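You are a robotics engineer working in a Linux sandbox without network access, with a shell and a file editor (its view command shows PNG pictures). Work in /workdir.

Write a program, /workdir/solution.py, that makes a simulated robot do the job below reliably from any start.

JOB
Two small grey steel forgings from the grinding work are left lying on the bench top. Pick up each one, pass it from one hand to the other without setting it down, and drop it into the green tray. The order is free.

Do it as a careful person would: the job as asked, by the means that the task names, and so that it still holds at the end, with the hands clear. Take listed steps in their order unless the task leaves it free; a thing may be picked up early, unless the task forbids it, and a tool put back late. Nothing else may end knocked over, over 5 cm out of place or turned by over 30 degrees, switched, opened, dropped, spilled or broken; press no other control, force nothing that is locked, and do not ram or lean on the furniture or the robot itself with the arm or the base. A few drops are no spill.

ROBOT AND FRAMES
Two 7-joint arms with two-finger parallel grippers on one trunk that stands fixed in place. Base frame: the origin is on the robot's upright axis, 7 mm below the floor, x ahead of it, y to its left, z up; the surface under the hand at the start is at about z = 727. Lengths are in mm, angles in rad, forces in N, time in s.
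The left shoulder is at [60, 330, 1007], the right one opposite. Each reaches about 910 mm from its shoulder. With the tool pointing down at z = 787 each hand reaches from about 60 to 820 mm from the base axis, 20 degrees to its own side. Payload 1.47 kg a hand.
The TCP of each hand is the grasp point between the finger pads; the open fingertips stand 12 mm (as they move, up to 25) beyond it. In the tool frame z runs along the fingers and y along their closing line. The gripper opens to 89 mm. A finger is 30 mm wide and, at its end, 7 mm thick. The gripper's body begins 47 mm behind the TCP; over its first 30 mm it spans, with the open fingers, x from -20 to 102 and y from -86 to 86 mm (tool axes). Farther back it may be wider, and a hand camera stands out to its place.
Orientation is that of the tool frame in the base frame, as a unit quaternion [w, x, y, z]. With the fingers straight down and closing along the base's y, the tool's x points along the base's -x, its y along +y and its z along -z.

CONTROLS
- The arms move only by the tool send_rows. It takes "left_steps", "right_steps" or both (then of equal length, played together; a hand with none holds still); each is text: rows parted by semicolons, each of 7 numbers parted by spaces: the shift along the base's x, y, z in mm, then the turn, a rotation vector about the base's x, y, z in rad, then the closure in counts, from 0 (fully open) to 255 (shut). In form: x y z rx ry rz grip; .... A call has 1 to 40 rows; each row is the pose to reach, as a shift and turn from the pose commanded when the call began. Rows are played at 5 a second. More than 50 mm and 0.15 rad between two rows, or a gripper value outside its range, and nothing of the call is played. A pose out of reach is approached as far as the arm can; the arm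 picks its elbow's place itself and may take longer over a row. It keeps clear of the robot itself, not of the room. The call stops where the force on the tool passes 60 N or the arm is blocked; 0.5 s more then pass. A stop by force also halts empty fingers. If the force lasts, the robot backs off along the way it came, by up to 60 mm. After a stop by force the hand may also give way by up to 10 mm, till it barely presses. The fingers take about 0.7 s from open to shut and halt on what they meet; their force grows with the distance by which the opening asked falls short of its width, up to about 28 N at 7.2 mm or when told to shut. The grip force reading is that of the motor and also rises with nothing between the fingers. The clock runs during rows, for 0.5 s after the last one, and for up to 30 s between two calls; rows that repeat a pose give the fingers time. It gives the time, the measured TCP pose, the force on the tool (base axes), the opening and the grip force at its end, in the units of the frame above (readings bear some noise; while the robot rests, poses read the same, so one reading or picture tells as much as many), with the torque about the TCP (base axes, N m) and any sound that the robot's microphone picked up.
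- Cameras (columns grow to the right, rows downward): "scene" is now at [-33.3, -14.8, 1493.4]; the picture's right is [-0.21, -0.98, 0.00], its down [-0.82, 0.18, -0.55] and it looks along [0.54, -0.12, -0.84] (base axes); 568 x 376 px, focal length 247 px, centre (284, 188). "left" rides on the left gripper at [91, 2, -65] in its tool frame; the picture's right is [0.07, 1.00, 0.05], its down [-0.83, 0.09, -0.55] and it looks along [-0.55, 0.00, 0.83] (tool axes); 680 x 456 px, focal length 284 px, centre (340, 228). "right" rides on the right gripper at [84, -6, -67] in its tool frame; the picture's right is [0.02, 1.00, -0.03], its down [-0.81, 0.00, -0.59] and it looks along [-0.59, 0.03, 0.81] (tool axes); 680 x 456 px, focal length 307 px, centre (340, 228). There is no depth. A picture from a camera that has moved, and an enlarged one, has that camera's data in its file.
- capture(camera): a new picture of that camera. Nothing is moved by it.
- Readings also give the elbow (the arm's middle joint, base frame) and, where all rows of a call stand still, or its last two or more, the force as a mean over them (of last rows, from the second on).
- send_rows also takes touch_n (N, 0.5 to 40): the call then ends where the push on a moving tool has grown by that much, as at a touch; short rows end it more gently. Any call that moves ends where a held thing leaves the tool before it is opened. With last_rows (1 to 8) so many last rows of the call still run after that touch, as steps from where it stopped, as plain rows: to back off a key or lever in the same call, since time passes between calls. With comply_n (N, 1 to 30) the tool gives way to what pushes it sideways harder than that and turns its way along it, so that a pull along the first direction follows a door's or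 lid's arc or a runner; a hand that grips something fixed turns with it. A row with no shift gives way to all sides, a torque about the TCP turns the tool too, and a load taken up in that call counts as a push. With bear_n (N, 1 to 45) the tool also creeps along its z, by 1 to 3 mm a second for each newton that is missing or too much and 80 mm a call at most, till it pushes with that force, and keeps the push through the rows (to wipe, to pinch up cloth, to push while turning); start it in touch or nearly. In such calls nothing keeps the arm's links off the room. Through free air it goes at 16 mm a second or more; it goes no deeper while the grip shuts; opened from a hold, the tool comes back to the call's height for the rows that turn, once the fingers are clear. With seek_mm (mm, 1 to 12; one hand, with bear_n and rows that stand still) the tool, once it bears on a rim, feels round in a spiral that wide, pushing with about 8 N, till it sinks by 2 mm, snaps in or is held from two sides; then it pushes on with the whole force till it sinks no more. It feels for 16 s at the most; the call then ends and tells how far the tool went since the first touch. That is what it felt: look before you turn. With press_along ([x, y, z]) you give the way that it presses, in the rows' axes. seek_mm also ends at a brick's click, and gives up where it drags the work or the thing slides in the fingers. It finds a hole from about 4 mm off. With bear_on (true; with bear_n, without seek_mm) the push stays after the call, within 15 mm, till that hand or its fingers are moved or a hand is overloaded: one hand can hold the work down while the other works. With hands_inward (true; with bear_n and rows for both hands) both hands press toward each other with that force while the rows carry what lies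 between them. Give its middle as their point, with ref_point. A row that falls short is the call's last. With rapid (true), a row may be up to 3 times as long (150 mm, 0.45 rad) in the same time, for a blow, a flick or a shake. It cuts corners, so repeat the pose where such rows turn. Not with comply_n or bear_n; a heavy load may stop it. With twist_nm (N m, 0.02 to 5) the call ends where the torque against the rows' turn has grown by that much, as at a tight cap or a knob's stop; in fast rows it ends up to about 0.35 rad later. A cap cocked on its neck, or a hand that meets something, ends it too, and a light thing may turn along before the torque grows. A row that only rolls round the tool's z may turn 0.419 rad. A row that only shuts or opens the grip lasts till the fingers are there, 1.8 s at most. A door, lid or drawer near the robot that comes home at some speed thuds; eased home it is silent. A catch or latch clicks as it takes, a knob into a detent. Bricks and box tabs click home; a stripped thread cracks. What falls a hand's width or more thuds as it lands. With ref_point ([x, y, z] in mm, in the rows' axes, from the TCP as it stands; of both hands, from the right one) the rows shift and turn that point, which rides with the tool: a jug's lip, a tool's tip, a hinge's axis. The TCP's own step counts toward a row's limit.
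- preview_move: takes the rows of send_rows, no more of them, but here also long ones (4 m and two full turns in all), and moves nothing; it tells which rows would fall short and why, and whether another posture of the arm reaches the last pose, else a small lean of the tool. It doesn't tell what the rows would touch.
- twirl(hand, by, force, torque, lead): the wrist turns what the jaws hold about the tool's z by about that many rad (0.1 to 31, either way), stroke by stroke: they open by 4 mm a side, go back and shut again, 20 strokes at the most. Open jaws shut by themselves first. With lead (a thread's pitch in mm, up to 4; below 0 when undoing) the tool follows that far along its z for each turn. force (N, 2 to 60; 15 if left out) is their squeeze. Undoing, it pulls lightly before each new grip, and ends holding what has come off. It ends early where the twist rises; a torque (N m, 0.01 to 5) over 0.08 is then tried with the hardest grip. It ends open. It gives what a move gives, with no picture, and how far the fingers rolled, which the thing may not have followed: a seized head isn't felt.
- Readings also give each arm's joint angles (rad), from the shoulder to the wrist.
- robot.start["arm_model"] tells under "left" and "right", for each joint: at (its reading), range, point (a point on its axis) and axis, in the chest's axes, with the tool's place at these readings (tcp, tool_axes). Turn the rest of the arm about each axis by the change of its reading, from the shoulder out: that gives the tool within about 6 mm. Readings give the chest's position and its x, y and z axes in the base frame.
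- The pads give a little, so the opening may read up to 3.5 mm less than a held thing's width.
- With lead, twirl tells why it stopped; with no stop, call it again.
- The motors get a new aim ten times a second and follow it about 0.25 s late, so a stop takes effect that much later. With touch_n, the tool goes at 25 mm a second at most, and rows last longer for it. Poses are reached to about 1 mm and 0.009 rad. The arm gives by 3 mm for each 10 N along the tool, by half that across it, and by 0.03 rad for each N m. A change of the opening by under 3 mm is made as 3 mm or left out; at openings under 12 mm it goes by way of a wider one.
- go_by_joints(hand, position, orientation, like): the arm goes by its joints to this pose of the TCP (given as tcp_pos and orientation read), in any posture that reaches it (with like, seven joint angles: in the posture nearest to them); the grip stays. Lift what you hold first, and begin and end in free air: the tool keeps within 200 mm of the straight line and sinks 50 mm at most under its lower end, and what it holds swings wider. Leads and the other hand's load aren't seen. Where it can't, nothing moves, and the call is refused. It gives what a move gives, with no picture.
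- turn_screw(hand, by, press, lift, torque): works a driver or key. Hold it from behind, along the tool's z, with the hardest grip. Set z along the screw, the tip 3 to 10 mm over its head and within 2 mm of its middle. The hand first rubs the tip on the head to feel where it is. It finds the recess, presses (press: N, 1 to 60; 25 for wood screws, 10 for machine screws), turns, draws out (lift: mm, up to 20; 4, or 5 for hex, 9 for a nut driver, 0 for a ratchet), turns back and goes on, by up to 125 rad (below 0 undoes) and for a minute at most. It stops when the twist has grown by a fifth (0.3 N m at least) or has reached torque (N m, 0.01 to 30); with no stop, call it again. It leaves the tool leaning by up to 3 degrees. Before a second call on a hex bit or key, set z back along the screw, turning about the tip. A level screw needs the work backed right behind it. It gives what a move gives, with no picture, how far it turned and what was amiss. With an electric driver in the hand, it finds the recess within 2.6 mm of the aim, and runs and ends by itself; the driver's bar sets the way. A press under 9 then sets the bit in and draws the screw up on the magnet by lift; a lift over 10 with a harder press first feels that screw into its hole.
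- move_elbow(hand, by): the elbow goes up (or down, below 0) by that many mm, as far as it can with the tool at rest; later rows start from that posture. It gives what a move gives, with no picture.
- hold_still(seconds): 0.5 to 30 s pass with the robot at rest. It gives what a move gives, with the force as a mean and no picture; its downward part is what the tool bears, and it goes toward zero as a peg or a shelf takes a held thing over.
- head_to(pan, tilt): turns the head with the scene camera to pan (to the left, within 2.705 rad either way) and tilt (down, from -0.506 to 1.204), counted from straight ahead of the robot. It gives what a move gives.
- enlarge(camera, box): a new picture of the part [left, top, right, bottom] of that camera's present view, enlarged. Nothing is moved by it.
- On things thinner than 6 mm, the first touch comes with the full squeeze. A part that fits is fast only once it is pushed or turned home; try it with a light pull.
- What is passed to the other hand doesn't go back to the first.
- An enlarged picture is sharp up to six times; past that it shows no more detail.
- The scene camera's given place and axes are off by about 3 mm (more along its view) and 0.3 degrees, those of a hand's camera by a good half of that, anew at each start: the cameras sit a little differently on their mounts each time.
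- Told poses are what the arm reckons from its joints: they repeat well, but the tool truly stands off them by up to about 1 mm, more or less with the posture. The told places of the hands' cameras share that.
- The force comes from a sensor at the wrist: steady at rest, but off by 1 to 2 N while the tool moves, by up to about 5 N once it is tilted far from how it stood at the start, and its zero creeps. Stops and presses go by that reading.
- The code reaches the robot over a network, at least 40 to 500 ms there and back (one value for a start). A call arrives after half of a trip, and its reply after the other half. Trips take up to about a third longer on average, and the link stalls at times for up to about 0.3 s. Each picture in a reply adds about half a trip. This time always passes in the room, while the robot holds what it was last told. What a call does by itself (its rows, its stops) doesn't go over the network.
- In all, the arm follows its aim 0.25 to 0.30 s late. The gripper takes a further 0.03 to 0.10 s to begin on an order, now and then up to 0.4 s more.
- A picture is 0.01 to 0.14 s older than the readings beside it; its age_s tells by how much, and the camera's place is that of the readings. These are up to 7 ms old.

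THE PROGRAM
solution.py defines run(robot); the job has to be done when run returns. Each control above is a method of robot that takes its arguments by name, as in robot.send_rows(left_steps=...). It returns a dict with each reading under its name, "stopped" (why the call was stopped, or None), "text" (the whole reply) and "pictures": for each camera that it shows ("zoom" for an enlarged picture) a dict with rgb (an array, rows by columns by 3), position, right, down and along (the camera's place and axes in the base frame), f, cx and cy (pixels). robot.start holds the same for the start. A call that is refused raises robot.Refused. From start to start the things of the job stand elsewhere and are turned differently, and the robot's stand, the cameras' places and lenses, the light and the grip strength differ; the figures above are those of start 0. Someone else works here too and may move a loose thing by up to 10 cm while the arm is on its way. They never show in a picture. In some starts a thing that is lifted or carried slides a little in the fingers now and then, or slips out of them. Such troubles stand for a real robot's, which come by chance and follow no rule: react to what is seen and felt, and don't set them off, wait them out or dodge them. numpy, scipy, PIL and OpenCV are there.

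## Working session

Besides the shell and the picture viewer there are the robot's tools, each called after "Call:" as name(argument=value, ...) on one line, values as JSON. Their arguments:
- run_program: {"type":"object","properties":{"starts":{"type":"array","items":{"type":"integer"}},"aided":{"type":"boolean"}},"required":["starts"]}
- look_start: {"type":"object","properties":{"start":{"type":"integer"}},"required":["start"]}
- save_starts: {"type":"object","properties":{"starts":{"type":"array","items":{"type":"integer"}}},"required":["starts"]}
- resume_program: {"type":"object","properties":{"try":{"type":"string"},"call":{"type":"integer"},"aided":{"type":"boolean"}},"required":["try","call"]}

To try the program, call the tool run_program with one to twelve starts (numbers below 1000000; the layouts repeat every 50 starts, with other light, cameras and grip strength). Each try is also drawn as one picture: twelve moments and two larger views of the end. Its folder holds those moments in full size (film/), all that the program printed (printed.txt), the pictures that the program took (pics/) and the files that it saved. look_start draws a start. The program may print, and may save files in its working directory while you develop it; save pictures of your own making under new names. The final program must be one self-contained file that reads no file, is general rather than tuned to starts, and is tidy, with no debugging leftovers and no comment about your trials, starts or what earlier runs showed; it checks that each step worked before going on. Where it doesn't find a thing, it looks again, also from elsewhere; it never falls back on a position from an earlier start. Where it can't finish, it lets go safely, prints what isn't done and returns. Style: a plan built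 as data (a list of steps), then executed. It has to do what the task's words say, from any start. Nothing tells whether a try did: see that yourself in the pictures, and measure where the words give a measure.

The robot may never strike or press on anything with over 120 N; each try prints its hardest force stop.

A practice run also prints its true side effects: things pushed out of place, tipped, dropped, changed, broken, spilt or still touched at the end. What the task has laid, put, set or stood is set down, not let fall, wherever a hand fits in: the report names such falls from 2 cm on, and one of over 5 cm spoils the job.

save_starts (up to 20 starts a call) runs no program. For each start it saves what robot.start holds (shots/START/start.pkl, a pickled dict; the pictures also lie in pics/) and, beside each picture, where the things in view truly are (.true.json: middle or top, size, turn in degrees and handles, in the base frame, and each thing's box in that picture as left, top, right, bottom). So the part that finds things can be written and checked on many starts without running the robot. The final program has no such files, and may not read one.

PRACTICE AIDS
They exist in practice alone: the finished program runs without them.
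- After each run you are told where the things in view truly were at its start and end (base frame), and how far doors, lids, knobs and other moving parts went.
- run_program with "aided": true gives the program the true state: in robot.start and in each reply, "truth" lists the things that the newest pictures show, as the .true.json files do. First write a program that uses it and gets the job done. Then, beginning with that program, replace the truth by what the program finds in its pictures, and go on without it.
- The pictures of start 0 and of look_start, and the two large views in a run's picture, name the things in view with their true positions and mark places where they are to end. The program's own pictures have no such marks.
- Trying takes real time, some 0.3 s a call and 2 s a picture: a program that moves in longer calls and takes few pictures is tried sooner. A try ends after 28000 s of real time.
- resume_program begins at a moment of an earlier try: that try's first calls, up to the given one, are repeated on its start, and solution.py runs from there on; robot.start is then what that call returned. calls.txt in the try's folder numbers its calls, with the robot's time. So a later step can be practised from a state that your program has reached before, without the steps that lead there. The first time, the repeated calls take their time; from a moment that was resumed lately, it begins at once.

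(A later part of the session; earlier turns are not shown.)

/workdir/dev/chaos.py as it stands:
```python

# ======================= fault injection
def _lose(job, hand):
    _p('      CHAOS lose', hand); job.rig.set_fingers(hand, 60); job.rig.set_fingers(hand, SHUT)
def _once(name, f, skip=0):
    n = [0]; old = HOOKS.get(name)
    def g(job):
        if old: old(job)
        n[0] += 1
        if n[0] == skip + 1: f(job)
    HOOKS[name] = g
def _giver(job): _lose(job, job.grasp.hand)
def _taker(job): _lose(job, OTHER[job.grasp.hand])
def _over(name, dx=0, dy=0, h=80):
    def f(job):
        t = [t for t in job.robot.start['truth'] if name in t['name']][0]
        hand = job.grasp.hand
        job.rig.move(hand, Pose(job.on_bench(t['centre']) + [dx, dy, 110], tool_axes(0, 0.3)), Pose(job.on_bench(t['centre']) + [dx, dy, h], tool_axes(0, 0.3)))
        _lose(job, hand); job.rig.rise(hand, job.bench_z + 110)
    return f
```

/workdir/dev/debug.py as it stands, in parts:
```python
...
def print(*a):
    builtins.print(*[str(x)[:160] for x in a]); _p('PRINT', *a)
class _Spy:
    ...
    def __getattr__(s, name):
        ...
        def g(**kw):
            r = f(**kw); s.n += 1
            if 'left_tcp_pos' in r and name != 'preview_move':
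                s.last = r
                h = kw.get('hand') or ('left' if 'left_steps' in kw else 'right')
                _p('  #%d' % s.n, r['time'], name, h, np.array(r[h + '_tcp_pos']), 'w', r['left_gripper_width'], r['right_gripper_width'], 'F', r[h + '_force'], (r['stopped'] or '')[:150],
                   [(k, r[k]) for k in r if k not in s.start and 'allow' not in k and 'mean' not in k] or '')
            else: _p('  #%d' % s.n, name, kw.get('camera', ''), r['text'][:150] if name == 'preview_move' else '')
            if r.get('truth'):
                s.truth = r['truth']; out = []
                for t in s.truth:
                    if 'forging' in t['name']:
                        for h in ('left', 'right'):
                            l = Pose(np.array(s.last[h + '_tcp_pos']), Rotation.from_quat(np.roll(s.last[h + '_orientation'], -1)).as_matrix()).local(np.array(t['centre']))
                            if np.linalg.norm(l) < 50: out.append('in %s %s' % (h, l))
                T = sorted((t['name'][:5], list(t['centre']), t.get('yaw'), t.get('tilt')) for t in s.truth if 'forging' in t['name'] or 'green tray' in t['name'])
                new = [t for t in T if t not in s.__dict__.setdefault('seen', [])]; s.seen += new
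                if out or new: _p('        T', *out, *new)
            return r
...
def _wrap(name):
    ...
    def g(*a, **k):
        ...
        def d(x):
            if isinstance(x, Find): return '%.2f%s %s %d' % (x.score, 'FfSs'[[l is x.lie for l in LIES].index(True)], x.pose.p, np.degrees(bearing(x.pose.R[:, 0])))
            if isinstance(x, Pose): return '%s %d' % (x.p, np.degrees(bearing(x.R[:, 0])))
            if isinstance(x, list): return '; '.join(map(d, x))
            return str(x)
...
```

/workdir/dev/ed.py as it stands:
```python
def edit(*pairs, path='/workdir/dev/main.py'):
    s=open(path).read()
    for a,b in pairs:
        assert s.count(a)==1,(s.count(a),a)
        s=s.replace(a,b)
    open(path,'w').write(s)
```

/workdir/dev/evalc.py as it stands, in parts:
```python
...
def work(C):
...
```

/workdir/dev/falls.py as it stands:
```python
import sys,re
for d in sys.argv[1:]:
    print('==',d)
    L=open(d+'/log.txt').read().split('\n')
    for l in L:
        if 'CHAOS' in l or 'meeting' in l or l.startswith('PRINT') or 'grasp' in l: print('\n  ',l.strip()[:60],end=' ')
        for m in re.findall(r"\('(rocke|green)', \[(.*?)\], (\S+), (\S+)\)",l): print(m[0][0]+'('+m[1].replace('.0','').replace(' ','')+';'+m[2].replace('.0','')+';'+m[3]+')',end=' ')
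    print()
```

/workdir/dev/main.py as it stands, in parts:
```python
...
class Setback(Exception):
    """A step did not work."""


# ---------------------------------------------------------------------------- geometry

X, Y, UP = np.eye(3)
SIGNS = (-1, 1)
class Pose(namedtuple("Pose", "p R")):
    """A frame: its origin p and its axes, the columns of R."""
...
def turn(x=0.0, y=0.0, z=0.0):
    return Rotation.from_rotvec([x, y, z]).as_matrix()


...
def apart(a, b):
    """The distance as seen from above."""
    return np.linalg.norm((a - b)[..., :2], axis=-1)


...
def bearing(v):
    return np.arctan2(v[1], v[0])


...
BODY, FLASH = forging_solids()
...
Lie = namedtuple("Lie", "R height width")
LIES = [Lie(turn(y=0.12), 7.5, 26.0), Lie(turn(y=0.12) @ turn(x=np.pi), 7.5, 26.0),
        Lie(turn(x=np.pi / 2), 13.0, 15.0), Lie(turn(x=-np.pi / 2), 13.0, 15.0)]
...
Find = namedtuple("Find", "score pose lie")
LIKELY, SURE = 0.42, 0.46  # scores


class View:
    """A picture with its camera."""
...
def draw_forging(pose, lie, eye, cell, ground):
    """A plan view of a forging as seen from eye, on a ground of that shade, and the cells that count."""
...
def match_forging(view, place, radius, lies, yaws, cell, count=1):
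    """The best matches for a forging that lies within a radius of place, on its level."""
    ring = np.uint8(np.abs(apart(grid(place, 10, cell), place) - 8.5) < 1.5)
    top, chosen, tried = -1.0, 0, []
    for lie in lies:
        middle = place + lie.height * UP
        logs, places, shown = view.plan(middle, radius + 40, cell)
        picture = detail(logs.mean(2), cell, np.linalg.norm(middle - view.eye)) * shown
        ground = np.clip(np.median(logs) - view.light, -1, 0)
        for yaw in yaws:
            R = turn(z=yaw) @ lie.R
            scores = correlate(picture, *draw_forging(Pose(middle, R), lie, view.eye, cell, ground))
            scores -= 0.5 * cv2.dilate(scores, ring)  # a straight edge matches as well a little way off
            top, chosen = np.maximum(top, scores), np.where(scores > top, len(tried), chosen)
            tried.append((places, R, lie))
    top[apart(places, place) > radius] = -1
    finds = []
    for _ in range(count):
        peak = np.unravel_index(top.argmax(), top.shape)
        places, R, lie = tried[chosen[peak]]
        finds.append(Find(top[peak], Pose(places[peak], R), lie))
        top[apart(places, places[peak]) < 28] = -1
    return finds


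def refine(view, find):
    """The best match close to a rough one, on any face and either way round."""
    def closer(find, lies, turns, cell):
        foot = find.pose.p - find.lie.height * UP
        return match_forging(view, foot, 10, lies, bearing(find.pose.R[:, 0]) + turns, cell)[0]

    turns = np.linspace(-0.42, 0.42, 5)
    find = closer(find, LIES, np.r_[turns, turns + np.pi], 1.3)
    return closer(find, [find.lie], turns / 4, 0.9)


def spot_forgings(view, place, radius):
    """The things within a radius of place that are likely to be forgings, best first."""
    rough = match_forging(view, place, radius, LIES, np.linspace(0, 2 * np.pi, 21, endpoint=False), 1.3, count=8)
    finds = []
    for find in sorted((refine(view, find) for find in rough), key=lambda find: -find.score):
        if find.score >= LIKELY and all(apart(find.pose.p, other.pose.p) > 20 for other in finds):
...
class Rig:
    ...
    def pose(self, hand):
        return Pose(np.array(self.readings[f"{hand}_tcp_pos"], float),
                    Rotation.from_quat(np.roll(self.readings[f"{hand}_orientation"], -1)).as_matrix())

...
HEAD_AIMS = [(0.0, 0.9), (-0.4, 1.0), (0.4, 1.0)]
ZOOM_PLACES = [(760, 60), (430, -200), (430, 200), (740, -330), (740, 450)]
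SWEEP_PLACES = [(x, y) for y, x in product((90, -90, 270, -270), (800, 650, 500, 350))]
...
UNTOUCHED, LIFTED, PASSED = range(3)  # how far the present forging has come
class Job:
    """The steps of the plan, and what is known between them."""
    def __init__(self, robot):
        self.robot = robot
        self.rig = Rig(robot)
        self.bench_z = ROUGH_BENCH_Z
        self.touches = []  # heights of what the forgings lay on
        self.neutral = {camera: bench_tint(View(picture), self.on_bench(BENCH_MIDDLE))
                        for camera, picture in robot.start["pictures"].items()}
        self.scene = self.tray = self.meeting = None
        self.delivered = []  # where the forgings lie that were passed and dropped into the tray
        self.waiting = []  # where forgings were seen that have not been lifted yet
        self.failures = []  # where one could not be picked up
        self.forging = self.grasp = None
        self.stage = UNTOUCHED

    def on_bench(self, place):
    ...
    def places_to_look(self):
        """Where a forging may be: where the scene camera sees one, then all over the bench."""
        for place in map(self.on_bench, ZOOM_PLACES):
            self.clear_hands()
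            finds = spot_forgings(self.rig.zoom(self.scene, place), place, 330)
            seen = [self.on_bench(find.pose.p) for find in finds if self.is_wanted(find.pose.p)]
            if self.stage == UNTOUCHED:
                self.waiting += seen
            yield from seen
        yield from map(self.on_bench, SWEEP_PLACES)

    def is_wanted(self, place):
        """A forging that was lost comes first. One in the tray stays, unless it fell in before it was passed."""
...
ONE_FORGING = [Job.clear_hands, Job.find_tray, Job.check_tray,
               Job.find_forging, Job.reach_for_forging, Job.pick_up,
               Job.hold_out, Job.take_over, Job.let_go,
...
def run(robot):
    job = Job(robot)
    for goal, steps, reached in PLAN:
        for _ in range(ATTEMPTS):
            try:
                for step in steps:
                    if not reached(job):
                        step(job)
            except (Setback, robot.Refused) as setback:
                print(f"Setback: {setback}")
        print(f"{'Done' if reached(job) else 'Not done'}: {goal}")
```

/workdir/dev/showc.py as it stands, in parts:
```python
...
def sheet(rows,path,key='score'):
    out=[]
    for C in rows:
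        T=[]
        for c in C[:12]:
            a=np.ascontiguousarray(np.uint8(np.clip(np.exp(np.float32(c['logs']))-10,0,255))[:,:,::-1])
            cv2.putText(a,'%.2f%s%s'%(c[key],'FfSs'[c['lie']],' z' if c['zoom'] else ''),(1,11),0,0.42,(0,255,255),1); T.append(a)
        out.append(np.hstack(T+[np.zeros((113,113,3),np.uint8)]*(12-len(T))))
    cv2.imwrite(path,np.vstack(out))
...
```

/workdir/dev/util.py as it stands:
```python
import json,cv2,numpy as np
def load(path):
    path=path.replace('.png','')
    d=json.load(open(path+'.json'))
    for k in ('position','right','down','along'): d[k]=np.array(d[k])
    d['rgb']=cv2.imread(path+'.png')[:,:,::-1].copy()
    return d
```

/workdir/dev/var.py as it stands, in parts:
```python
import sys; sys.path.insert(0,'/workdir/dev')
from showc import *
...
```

View /tmp/c.png

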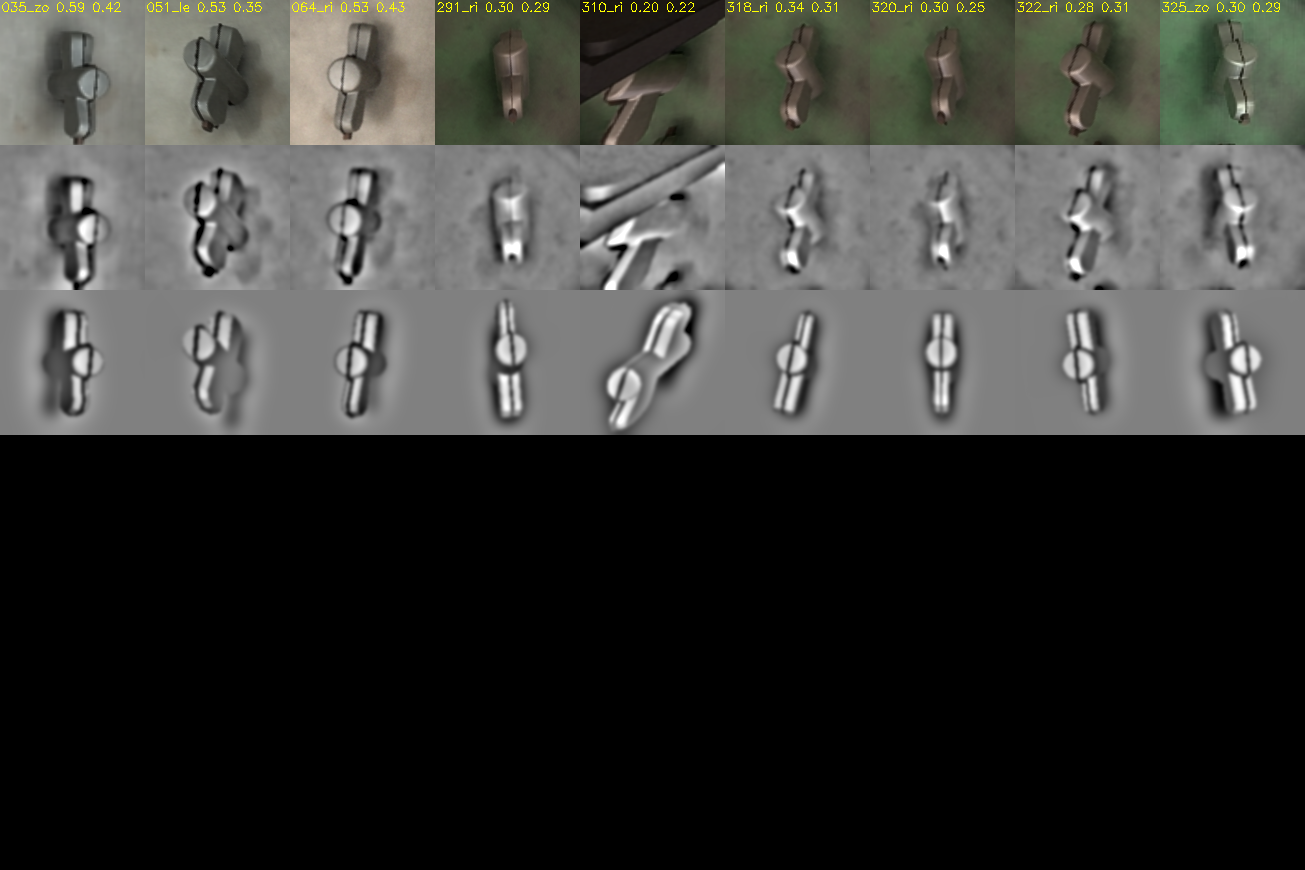

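```bash
cd /workdir && cat > /tmp/d.py <<'E'
import sys; sys.path.insert(0,'/workdir/dev')
from main import *
import main as M
from util import load
np.set_printoptions(precision=1,suppress=True)
def d(x): return '%.2f%s %s %d' % (x.score, 'FfSsTt'[[l is x.lie for l in LIES].index(True)], x.pose.p, np.degrees(bearing(x.pose.R[:, 0])))
for f in ('035_zoom','051_left','064_right'):
    v=View(load('/workdir/runs/016_start109/pics/'+f)); p=np.array([467,-20,719.])
    r=match_forging(v,p,15,LIES,np.linspace(0,2*np.pi,21,endpoint=False),1.3)[0]
    print(f,d(r),d(refine(v,r)))
    for cell in (1.3,0.9):
      for k in (2,3):
        for off in (0,180):
            print('   ',cell,'FfSs'[k],off,' '.join('%.2f'%match_forging(v,p,15,[LIES[k]],[np.radians(y+off)],cell)[0].score for y in range(80,112,3)))
# stable poses
from scipy.spatial import HalfspaceIntersection
from scipy.optimize import linprog
pts=[]
for pl in BODY:
    c=linprog([0,0,0,-1],A_ub=np.c_[pl[:,:3],np.ones(len(pl))],b_ub=-pl[:,3],bounds=(None,None)).x[:3]
    pts+=list(HalfspaceIntersection(pl.astype(float),c).intersections)
pts=np.array(pts)
for s in (1,-1):
    print(s,[(a,round(-(pts@(turn(y=np.radians(a))@turn(x=s*np.pi/2)).T)[:,2].min(),1)) for a in range(-45,46,5)])
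v=View(load('/workdir/runs/016_start108/pics/318_right')); p=np.array([398,-89,728.])
for f in ('291_right','318_right','322_right','325_zoom'):
  v=View(load('/workdir/runs/016_start108/pics/'+f))
  for s in (1,-1):
    t=np.radians(96)+np.linspace(-.1,.1,3)
    print(f,s,' '.join('%d:%.2f'%(a,match_forging(v,p,15,[Lie(turn(y=s*np.radians(a))@turn(x=s*np.pi/2),14.5,15)],np.r_[t,t+np.pi],0.9)[0].score) for a in (25,30,35,40,45)))
E
python /tmp/d.py | sed 's/np.float64//g'
```

```text
035_zoom 0.42S [469.6 -14.8 732. ] -102 0.57S [469.6 -13.9 732. ] 95
    1.3 S 0 0.27 0.29 0.37 0.49 0.51 0.55 0.52 0.43 0.37 0.29 0.24
    1.3 S 180 0.38 0.29 0.20 0.21 0.20 0.20 0.20 0.22 0.20 0.19 0.20
    1.3 s 0 0.51 0.47 0.41 0.32 0.26 0.25 0.22 0.21 0.18 0.15 0.15
    1.3 s 180 0.36 0.42 0.51 0.50 0.46 0.37 0.31 0.21 0.19 0.17 0.20
    0.9 S 0 0.28 0.26 0.35 0.47 0.55 0.59 0.53 0.46 0.38 0.31 0.26
    0.9 S 180 0.41 0.28 0.22 0.20 0.20 0.19 0.20 0.21 0.20 0.19 0.19
    0.9 s 0 0.52 0.48 0.43 0.33 0.27 0.25 0.23 0.20 0.18 0.15 0.15
    0.9 s 180 0.35 0.42 0.49 0.52 0.47 0.42 0.30 0.21 0.19 0.18 0.20
051_left 0.35s [467.  -18.7 732. ] -85 0.55S [467.  -18.7 732. ] 94
    1.3 S 0 0.16 0.16 0.16 0.34 0.45 0.51 0.46 0.35 0.22 0.15 0.10
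    1.3 S 180 0.13 0.13 0.16 0.17 0.18 0.14 0.15 0.14 0.14 0.16 0.13
    1.3 s 0 0.15 0.17 0.18 0.15 0.13 0.12 0.14 0.17 0.17 0.20 0.28
    1.3 s 180 0.20 0.17 0.18 0.15 0.23 0.37 0.47 0.46 0.40 0.31 0.20
    0.9 S 0 0.20 0.14 0.17 0.33 0.48 0.53 0.52 0.38 0.23 0.14 0.10
    0.9 S 180 0.13 0.14 0.16 0.17 0.17 0.14 0.13 0.14 0.14 0.15 0.15
    0.9 s 0 0.17 0.18 0.17 0.17 0.12 0.16 0.15 0.16 0.17 0.20 0.27
    0.9 s 180 0.18 0.16 0.16 0.16 0.23 0.39 0.47 0.49 0.42 0.30 0.21
064_right 0.43S [464.4 -18.7 732. ] -68 0.49s [464.4 -18.7 732. ] -77
    1.3 S 0 0.24 0.22 0.27 0.36 0.41 0.50 0.48 0.37 0.26 0.25 0.23
    1.3 S 180 0.17 0.18 0.17 0.19 0.18 0.17 0.18 0.25 0.34 0.41 0.45
    1.3 s 0 0.16 0.18 0.24 0.21 0.29 0.26 0.29 0.40 0.45 0.41 0.36
    1.3 s 180 0.16 0.19 0.16 0.14 0.21 0.37 0.43 0.46 0.46 0.35 0.27
    0.9 S 0 0.23 0.22 0.22 0.36 0.46 0.53 0.50 0.40 0.26 0.24 0.22
    0.9 S 180 0.17 0.18 0.17 0.15 0.15 0.16 0.16 0.24 0.36 0.43 0.44
    0.9 s 0 0.18 0.19 0.24 0.24 0.23 0.24 0.33 0.42 0.47 0.43 0.34
    0.9 s 180 0.17 0.14 0.14 0.15 0.27 0.39 0.46 0.49 0.44 0.34 0.27
1 [(-45, (23.1)), (-40, (22.0)), (-35, (20.8)), (-30, (19.4)), (-25, (17.9)), (-20, (16.2)), (-15, (14.6)), (-10, (13.9)), (-5, (13.5)), (0, (13.0)), (5, (13.5)), (10, (13.9)), (15, (14.3)), (20, (14.5)), (25, (14.6)), (30, (14.6)), (35, (14.8)), (40, (16.3)), (45, (17.8))]
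-1 [(-45, (17.5)), (-40, (15.9)), (-35, (14.4)), (-30, (14.6)), (-25, (14.6)), (-20, (14.5)), (-15, (14.3)), (-10, (13.9)), (-5, (13.5)), (0, (13.0)), (5, (13.5)), (10, (14.0)), (15, (15.5)), (20, (17.0)), (25, (18.6)), (30, (20.0)), (35, (21.3)), (40, (22.5)), (45, (23.4))]
291_right 1 25:0.37 30:0.41 35:0.47 40:0.55 45:0.52
291_right -1 25:0.38 30:0.42 35:0.48 40:0.48 45:0.48
318_right 1 25:0.28 30:0.33 35:0.36 40:0.42 45:0.44
318_right -1 25:0.33 30:0.35 35:0.34 40:0.37 45:0.35
322_right 1 25:0.27 30:0.28 35:0.28 40:0.28 45:0.28
322_right -1 25:0.31 30:0.32 35:0.28 40:0.30 45:0.29
325_zoom 1 25:0.27 30:0.33 35:0.39 40:0.38 45:0.37
325_zoom -1 25:0.35 30:0.41 35:0.39 40:0.37 45:0.32
```

```bash
cd /workdir && cat > /tmp/d.py <<'E'
import sys,time; sys.path.insert(0,'/workdir/dev')
from main import *
import main as M
from util import load
np.set_printoptions(precision=0,suppress=True)
def d(x): return '%.2f%s%s' % (x.score, 'FfSsTt'[[l is x.lie for l in LIES].index(True)], x.pose.p[:2])
for f,c,rad in (('035_zoom',(760,60),330),('051_left',(500,90),180),('064_right',(500,-90),180)):
    v=View(load('/workdir/runs/016_start109/pics/'+f)); p=np.array([*c,719.]); t=time.process_time()
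    r=match_forging(v,p,rad,LIES,np.linspace(0,2*np.pi,21,endpoint=False),1.3,count=16)
    print(f,'%.1fs'%(time.process_time()-t),*[d(x)+('*' if apart(x.pose.p,np.array([467,-20,0]))<20 else '') for x in r])
t=time.process_time()
for i in range(20): draw_forging(Pose(p,LIES[0].R),LIES[0],v.eye,1.3,0)
print((time.process_time()-t)/20)
E
python /tmp/d.py
```

```text
035_zoom 4.7s 0.35s[488. -14.] 0.33f[547. -67.] 0.30f[517. -78.] 0.30f[535. -17.] 0.30F[ 523. -165.] 0.30f[ 549. -102.] 0.28s[465.   4.] 0.28s[461. -34.]* 0.28f[ 552. -136.] 0.28F[ 520. -109.] 0.26f[540.  14.] 0.22f[490.  18.] 0.21F[488. -75.] 0.19F[488. -44.] 0.16s[ 509. -140.] 0.16S[ 598. -127.]
051_left 2.4s 0.36f[447. 241.] 0.31F[349.  78.] 0.30f[540. 214.] 0.30f[336.  46.] 0.30f[478. 247.] 0.29s[456. -14.]* 0.29f[599. 146.] 0.28F[536. 106.] 0.27f[501. 224.] 0.27s[518. -39.] 0.26S[592. 198.] 0.26F[466.  63.] 0.26F[462.  15.] 0.25f[523.  52.] 0.25S[321.  81.] 0.25s[513.  17.]
064_right 2.5s 0.36F[457. -33.]* 0.32f[412.  14.] 0.31F[509.  58.] 0.31S[362. -12.] 0.30S[ 495. -117.] 0.30s[486. -85.] 0.29s[516.  27.] 0.28f[ 488. -172.] 0.28f[442.  -9.] 0.27f[ 503. -147.] 0.26s[ 500. -214.] 0.25s[520. -11.] 0.23s[451. -93.] 0.23F[ 419. -236.] 0.23s[390.  -6.] 0.23s[ 449. -254.]
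0.008020435199999999
```

```bash
cd /workdir/dev && python - <<'E'
from ed import edit
s=open('main.py').read()
def between(a,b): 
    i=s.index(a); return s[i:s.index(b,i)]
edit(
('''    """A step did not work."""
''','''    """A step did not work."""


class NotFound(Setback):
    """A thing was looked for everywhere in vain."""
'''),
("LIKELY, SURE = 0.42, 0.46  # scores\n","LIKELY, SURE = 0.42, 0.46  # scores\nALL_ROUND = np.linspace(0, 2 * np.pi, 21, endpoint=False)\n"),
(between("def refine(","    finds = []\n    for find in sorted("),
'''def refine(view, find):
    """The best match close to a rough one, on any face and either way round."""
    def closer(find, radius, lies, turns, cell):
        foot = find.pose.p - find.lie.height * UP
        return match_forging(view, foot, radius, lies, bearing(find.pose.R[:, 0]) + turns, cell)[0]

    turns = np.linspace(-0.3, 0.3, 7)
    find = closer(find, 18, LIES, ALL_ROUND, 1.3)
    find = closer(find, 8, LIES, np.r_[turns, turns + np.pi], 1.3)
    return closer(find, 4, [find.lie], turns / 3, 0.9)


def spot_forgings(view, place, radius):
    """The things within a radius of place that are likely to be forgings, best first."""
    rough = match_forging(view, place, radius, LIES, ALL_ROUND, 1.3, count=6)
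'''),
("ZOOM_PLACES = [(760, 60), (430, -200), (430, 200), (740, -330), (740, 450)]",
 "ZOOM_PLACES = [(x, y) for y, x in product((60, -200, 320), (760, 460))]"),
("place, 330)","place, 260)"),
('''            yield from seen
''','''            yield from seen
        if self.stage != UNTOUCHED and self.meeting is not None:
            yield self.meeting
'''),
('"""Where a forging may be: where the scene camera sees one, then all over the bench."""',
 '"""Where the scene camera sees a forging, then where one may have fallen, then all over the bench."""'),
('''        self.waiting = []
        raise Setback("no forging is to be seen on the bench")''','''        self.stage = UNTOUCHED
        raise NotFound("no forging that can be taken is to be seen on the bench")'''),
("Job.find_forging, Job.reach_for_forging","Job.find_forging, Job.draw_clear, Job.reach_for_forging"),
('''                print(f"Setback: {setback}")
        print(f"{'Done' if reached(job) else 'Not done'}: {goal}")''','''                print(f"Setback: {setback}")
                if isinstance(setback, NotFound):
                    break
        print(f"{'Done' if reached(job) else 'Not done, as far as can be seen'}: {goal}")'''),
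)
E
sed -i 's/            r = f(\*\*kw); s.n += 1/            r = f(**kw); s.n += 1\n            if s.n > 330: raise RuntimeError("too long")/' debug.py
cat > /tmp/d.py <<'E'
import sys,time; sys.path.insert(0,'/workdir/dev')
from main import *
from util import load
np.set_printoptions(precision=0,suppress=True)
def d(x): return '%.2f%s%s%d' % (x.score, 'FfSsTt'[[l is x.lie for l in LIES].index(True)], x.pose.p[:2],np.degrees(bearing(x.pose.R[:,0])))
for f,c,rad in (('035_zoom',(430,-200),260),('051_left',(500,90),180),('064_right',(500,-90),180)):
    v=View(load('/workdir/runs/016_start109/pics/'+f)); p=np.array([*c,719.]); t=time.process_time()
    r=spot_forgings(v,p,rad)
    print(f,'%.1fs'%(time.process_time()-t),*[d(x) for x in r])
E
python /tmp/d.py
cd /workdir; cat > /tmp/s.py <<'E'
_once('take_over', _giver)
_once('carry_to_tray', _taker)
E
cat dev/main.py dev/debug.py dev/chaos.py /tmp/s.py > solution.py
```

```text
035_zoom 12.7s 0.58S[470. -14.]94
051_left 12.2s 0.51s[468. -19.]-79
064_right 11.8s 0.53S[464. -18.]95
```

Call:
run_program(starts=[106,109], aided=true)

```text
start 106: the program ran to its end; ended at 428 s after 139 calls; force stops 0; side effects: none; picture: runs/017_start106/film.png
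truly, at the start (base frame, mm): rocker forging middle [788.0, 72.0, 731.0], turned -54.0 degrees; green tray for ground parts middle [318.0, -251.0, 738.0], turned -114.0 degrees; rocker forging middle [756.0, -20.0, 731.0], turned 6.0 degrees; red stop button on the bench box middle [608.0, 788.0, 785.0], slid to -0.0 (shut 0.0, open 4.0); green start button on the bench box middle [661.0, 785.0, 785.0], slid to -0.0 (shut 0.0, open 4.0); emergency stop knob middle [726.0, 781.0, 801.0], slid to 0.0 (shut 0.0, open 8.0); taped finger guard middle [650.0, -176.0, 732.0], turned 21.0 degrees; blue tray for rough parts middle [505.0, -112.0, 738.0], turned -70.0 degrees; blackened wad of tape middle [696.0, -216.0, 733.0], turned -93.0 degrees; right work glove middle [733.0, -306.0, 730.0]; left bench drawer middle [411.0, 491.0, 614.0], slid to 0.0 (shut 0.0, open 280.0); taped finger guard middle [665.0, -111.0, 732.0], turned 32.0 degrees; taped finger guard middle [751.0, -148.0, 732.0], turned -120.0 degrees; folded lime sack middle [773.0, 453.0, 728.0], its own corners [[635.0, 532.0, 724.0], [635.0, 531.0, 726.0], [637.0, 531.0, 728.0], [638.0, 532.0, 731.0]], 26% lying open; taped finger guard middle [570.0, 277.0, 732.0], turned -23.0 degrees; spanner middle [657.0, 312.0, 727.0], turned -12.0 degrees
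truly, at the end (base frame, mm): rocker forging middle [297.0, -280.0, 735.0], turned 124.0 degrees; green tray for ground parts middle [318.0, -251.0, 738.0], turned -114.0 degrees; rocker forging middle [326.0, -220.0, 735.0], turned 96.0 degrees; flat file middle [516.0, 188.0, 731.0], turned -74.0 degrees; taped finger guard middle [570.0, 277.0, 732.0], turned -23.0 degrees; spanner middle [657.0, 312.0, 727.0], turned -12.0 degrees; left bench drawer middle [411.0, 491.0, 614.0], slid to 0.0 (shut 0.0, open 280.0); blue tray for rough parts middle [505.0, -112.0, 738.0], turned -70.0 degrees; right work glove middle [733.0, -306.0, 730.0]; taped finger guard middle [650.0, -176.0, 732.0], turned 21.0 degrees; left work glove middle [648.0, 170.0, 730.0]; blackened wad of tape middle [696.0, -216.0, 733.0], turned -93.0 degrees; folded lime sack middle [773.0, 453.0, 728.0], its own corners [[635.0, 532.0, 724.0], [635.0, 531.0, 726.0], [637.0, 531.0, 728.0], [638.0, 532.0, 731.0]], 26% lying open
truly, parts that move: red stop button on the bench box slides from 0 (shut) to 4 (open) mm: -0 at the start, -0 to -0 on the way, -0 at the end; green start button on the bench box slides from 0 (shut) to 4 (open) mm: -0 at the start, -0 to -0 on the way, -0 at the end; emergency stop knob slides from 0 (shut) to 8 (open) mm: 0 at the start, 0 to 0 on the way, 0 at the end; left bench drawer slides from 0 (shut) to 280 (open) mm: 0 at the start, 0 to 0 on the way, 0 at the end; phone side key slides from 0 (shut) to 1 (open) mm: -0 at the start, -0 to -0 on the way, -0 at the end; right bench drawer slides from 0 (shut) to 280 (open) mm: 0 at the start, 0 to 0 on the way, 0 at the end
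Setback: the forging is not in the right hand
Setback: the forging is not in the left hand
Done: pass one forging and drop it into the green tray
Done: pass the other and drop it into the green tray
Done: take the hands clear

start 109: the program ran to its end; ended at 568 s after 162 calls; force stops 0; side effects: none; picture: runs/017_start109/film.png
truly, at the start (base frame, mm): rocker forging middle [816.0, 166.0, 727.0], turned -44.0 degrees; green tray for ground parts middle [445.0, -181.0, 733.0], turned -87.0 degrees; rocker forging middle [779.0, 67.0, 727.0], turned 15.0 degrees; blue tray for rough parts middle [588.0, -37.0, 733.0], turned -84.0 degrees; taped finger guard middle [707.0, -102.0, 727.0], turned 42.0 degrees; blackened wad of tape middle [750.0, -136.0, 728.0], turned -84.0 degrees; flat file middle [482.0, 221.0, 727.0], turned -58.0 degrees; taped finger guard middle [697.0, -42.0, 727.0], turned 118.0 degrees; right work glove middle [801.0, -219.0, 725.0]; taped finger guard middle [525.0, 331.0, 727.0], turned -7.0 degrees; taped finger guard middle [808.0, -82.0, 727.0], turned -89.0 degrees; left work glove middle [642.0, 240.0, 725.0]; blackened wad of tape middle [687.0, 111.0, 727.0], turned -73.0 degrees
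truly, at the end (base frame, mm): rocker forging middle [441.0, -221.0, 731.0], turned 86.0 degrees; green tray for ground parts middle [445.0, -181.0, 733.0], turned -87.0 degrees; rocker forging middle [442.0, -144.0, 731.0], turned -90.0 degrees; taped finger guard middle [525.0, 331.0, 727.0], turned -7.0 degrees; flat file middle [482.0, 221.0, 727.0], turned -58.0 degrees; spanner middle [634.0, 382.0, 723.0], turned 2.0 degrees; left bench drawer middle [359.0, 518.0, 609.0], slid to 0.0 (shut 0.0, open 280.0); left work glove middle [642.0, 240.0, 725.0]; folded lime sack middle [723.0, 537.0, 723.0], its own corners [[574.0, 594.0, 720.0], [574.0, 592.0, 721.0], [576.0, 592.0, 724.0], [577.0, 594.0, 726.0]], 26% lying open; mobile phone middle [795.0, 276.0, 747.0], turned -102.0 degrees
truly, parts that move: left bench drawer slides from 0 (shut) to 280 (open) mm: 0 at the start, 0 to 0 on the way, 0 at the end; phone side key slides from 0 (shut) to 1 (open) mm: -0 at the start, -0 to -0 on the way, -0 at the end; right bench drawer slides from 0 (shut) to 280 (open) mm: 0 at the start, 0 to 0 on the way, 0 at the end
Setback: the forging is not in the left hand
Setback: something is in the fingers' way
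Setback: the forging is not in the right hand
Done: pass one forging and drop it into the green tray
Done: pass the other and drop it into the green tray
Done: take the hands clear
```

```bash
cd /workdir; python dev/brief.py runs/017_* | sed 's/\( ()\)\+/ ()../g' | cut -c1-260; python dev/falls.py runs/017_start109 | cut -c1-200 | head -8; grep -n -B3 -A16 freest runs/017_start109/log.txt | cut -c1-200; grep -A14 "^reach_for" runs/017_start106/log.txt | tail -32 | cut -c1-150
```

```text
017_start106 
    (.72F .59F .46F) (.77F .75F) (.76F .70F) r(.69F) R26 t0.25 dz3.9 h[-8 -0 22] w0.0/1N 
   !! take_over Setback: the forging is not in the right hand 
    (.59F .55F .45F) (.77F .72F) (.73F .61F) r(.70F) R26 t0.10 dz-0.1 h[-11 -0 20] w11.6/2N w11.2/11N w11.2/2N w11.2/1N 
   !! carry_to_tray Setback: the forging is not in the left hand T() T() T() 
    (.71f .59F .44F) (.70f) (.71f) r(.69f) R26 t0.10 dz-2.8 h[-6 -0 24] w10.0/3N w9.2/14N w9.2/2N w9.2/2N c[2 -0 40] T(.76f) 
    (.59F) (.72F) (.73F) r(.69F) L26 t0.35 dz-0.9 h[-8 0 24] w15.6/2N w11.2/10N w11.2/2N w11.2/2N c[0 1 37] T(.72f .64F)
017_start109 
    (.72F .63F) (.74F .74F) (.76F .64F) r(.72F) L26 t0.30 dz1.5 h[-8 -0 21] w60.0/3N w0.0/3N 
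   !! take_over Setback: the forging is not in the left hand 
    (.62F) (.67f) (.63f) (.70f) r(.75f) L26 t0.10 
   !! pick_up Setback: something is in the fingers' way 
    (.62F) (.68f) (.62f) (.73f) (.62F) (.73f) (.68f) (.72f) r(.75f) L26 t0.10 dz-2.3 h[-7 -0 20] w9.6/2N 
   !! carry_to_tray Setback: the forging is not in the right hand T() T() T() 
    (.62F) (.73F) (.77F) (.78F) r(.67F) L26 t0.10 dz0.5 h[-11 0 19] w10.0/3N c[1 0 34] T(.72F) 
    (.62F) (.73F) (.77F) r(.70F) L26 t0.35 dz0.8 h[-9 0 20] w15.9/0N w11.2/1N w11.2/5N w11.2/0N c[0 1 34] T(.72F .71F)
== runs/017_start109
g(445,-181,733;-87;0) r(779,67,727;15;7) r(816,166,727;-44;7) 
   grasp left 26.0 tilt 0.30 seat [-9.   0.  19.9] handle [-17. r(779,66,727;13;7) r(778,66,795;13;7) r(432,28,828;90;69) 
   meeting [432.   28.  719.5] 
   CHAOS lose left r(501,-22,727;134;173) 
   PRINT Setback: the forging is not in the left hand 
   grasp left 26.0 tilt 0.10 seat [-9.  -0.  18.9] handle [-19. 
   PRINT Setback: something is in the fingers' way r(501,-22,726;134;173) r(474,-30,726;134;173) r(473,-31,727;134;173) 
102-draw_clear
103-  #48 210.2 send_rows right [497.7 -21.8 810.7] w 41.2 88.8 F [-0.1, 0.3, 0.5]  
104-  #49 capture right 
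105:      freest_way 0.0s [-1.  -0.3  0. ] 
106-  #50 212.2 send_rows right [493.3 -21.7 788.1] w 41.2 0.0 F [0.2, 0.3, 0.8]  
107-  #51 215.3 send_rows right [493.1 -21.8 758.3] w 41.2 0.0 F [0.3, 0.1, 0.8] stopped in row 12 (right hand): the force on the tool changed by as much as was asked; the commanded pose now lies on t
108-        T in right [ 7.5  2.5 32.3] ('rocke', [501.0, -22.0, 726.0], 134.0, 173)
109-  #52 218.5 send_rows right [465.5 -30.5 758.4] w 41.2 0.0 F [0.9, 0.1, 4.2]  
110-        T in right [ 8.2  2.  32.4] ('rocke', [474.0, -30.0, 726.0], 134.0, 173)
111-  #53 219.7 send_rows right [463.7 -31.2 846.1] w 41.2 0.0 F [-0.2, -0.3, -0.3]  
112-        T ('rocke', [473.0, -31.0, 727.0], 134.0, 173)
113-  #54 221.6 go_by_joints right [ 429.8 -430.7  960. ] w 41.2 0.0 F [-0.6, 0.2, 0.4]  
114-  #55 enlarge scene 
115-      spot_forgings 11.4s 0.62F [819.8 174.4 727. ] -43 0.62 0.36 0.36 0.38 0.36 0.31
116-  #56 enlarge scene 
117-      spot_forgings 12.4s 0.73f [475.6 -24.5 727. ] 133 0.73 0.42 0.37 0.31 0.28 0.34
118-  #57 248.8 send_rows right [446.7  15.3 810.9] w 41.2 88.8 F [0.3, 0.6, 0.1]  
119-  #58 capture right 
120-      spot_forgings 12.0s 0.68f [470.4 -31.  727. ] 135 0.68 0.49 0.21 0.28 0.21 0.27
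121-  #59 262.3 send_rows right [500.1 -71.  811.3] w 41.2 88.8 F [0.2, 0.6, 0.6]  
--
reach_for_forging
  #71 preview_move  every row is in reach
  #72 264.5 send_rows right [652.4 -56.8 794.1] w 88.4 40.8 F [0.0, 0.2, -0.4]  
  #73 capture right 
      refine 1.6s 0.69f [646.1 -54.8 734.4] 160 
      grasp right 26.0 tilt 0.10 seat [-9.  -0.  18.9] handle [-18.5  -0.   -4.1]
pick_up
  #74 270.5 send_rows right [652.6 -56.5 749.2] w 88.4 40.8 F [0.4, 0.1, 0.4] stopped in row 18 (right hand): the force on the tool changed by as much
        T in right [-8.5  1.  17.4]
  #75 271.4 send_rows right [652.4 -56.9 751.2] w 88.4 40.8 F [-0.1, 0.1, -0.2]  
        T in right [-8.6  0.5 19.4]
  #76 272.4 send_rows right [652.4 -57.8 751.2] w 88.4 26.0 F [-0.1, -0.1, -0.1]  
        T in right [-9.  -0.3 19.4]
  #77 273.6 send_rows right [652.1 -57.5 824.3] w 88.4 26.0 F [0.1, 0.2, -0.8]  
        T in right [-8.6 -0.1 19.5] ('rocke', [646.0, -55.0, 804.0], 159.0, 176)
--
reach_for_forging
  #109 preview_move  every row is in reach
  #110 370.4 send_rows left [788.3  72.  795.4] w 40.8 51.2 F [-0.3, -0.1, 0.0]  
  #111 capture left 
      refine 1.6s 0.69F [787.   74.9 733. ] -55 
      grasp left 26.0 tilt 0.35 seat [-9.   0.  20.1] handle [-16.9   0.   -8.6]
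pick_up
  #112 376.3 send_rows left [788.4  73.  752. ] w 40.8 51.2 F [0.0, 0.2, 0.9] stopped in row 18 (left hand): the force on the tool changed by as much 
  #113 377.2 send_rows left [788.4  72.8 753.9] w 40.8 51.2 F [-0.1, -0.2, 0.3]  
  #114 378.2 send_rows left [788.3  72.7 753.7] w 26.0 51.2 F [-0.4, -0.2, 0.2]  
  #115 379.4 send_rows left [788.3  73.  825.2] w 26.0 51.2 F [-0.1, 0.1, 0.2]  
      floor 724.6 stereo 725.5
hold_out
  #116 384.7 send_rows left [619.9  24.2 841.6] w 26.0 51.2 F [-0.4, -0.3, 0.0]  
        T in left [-7.5  0.1 23.9] ('rocke', [620.0, 2.0, 830.0], 92.0, 73)
```

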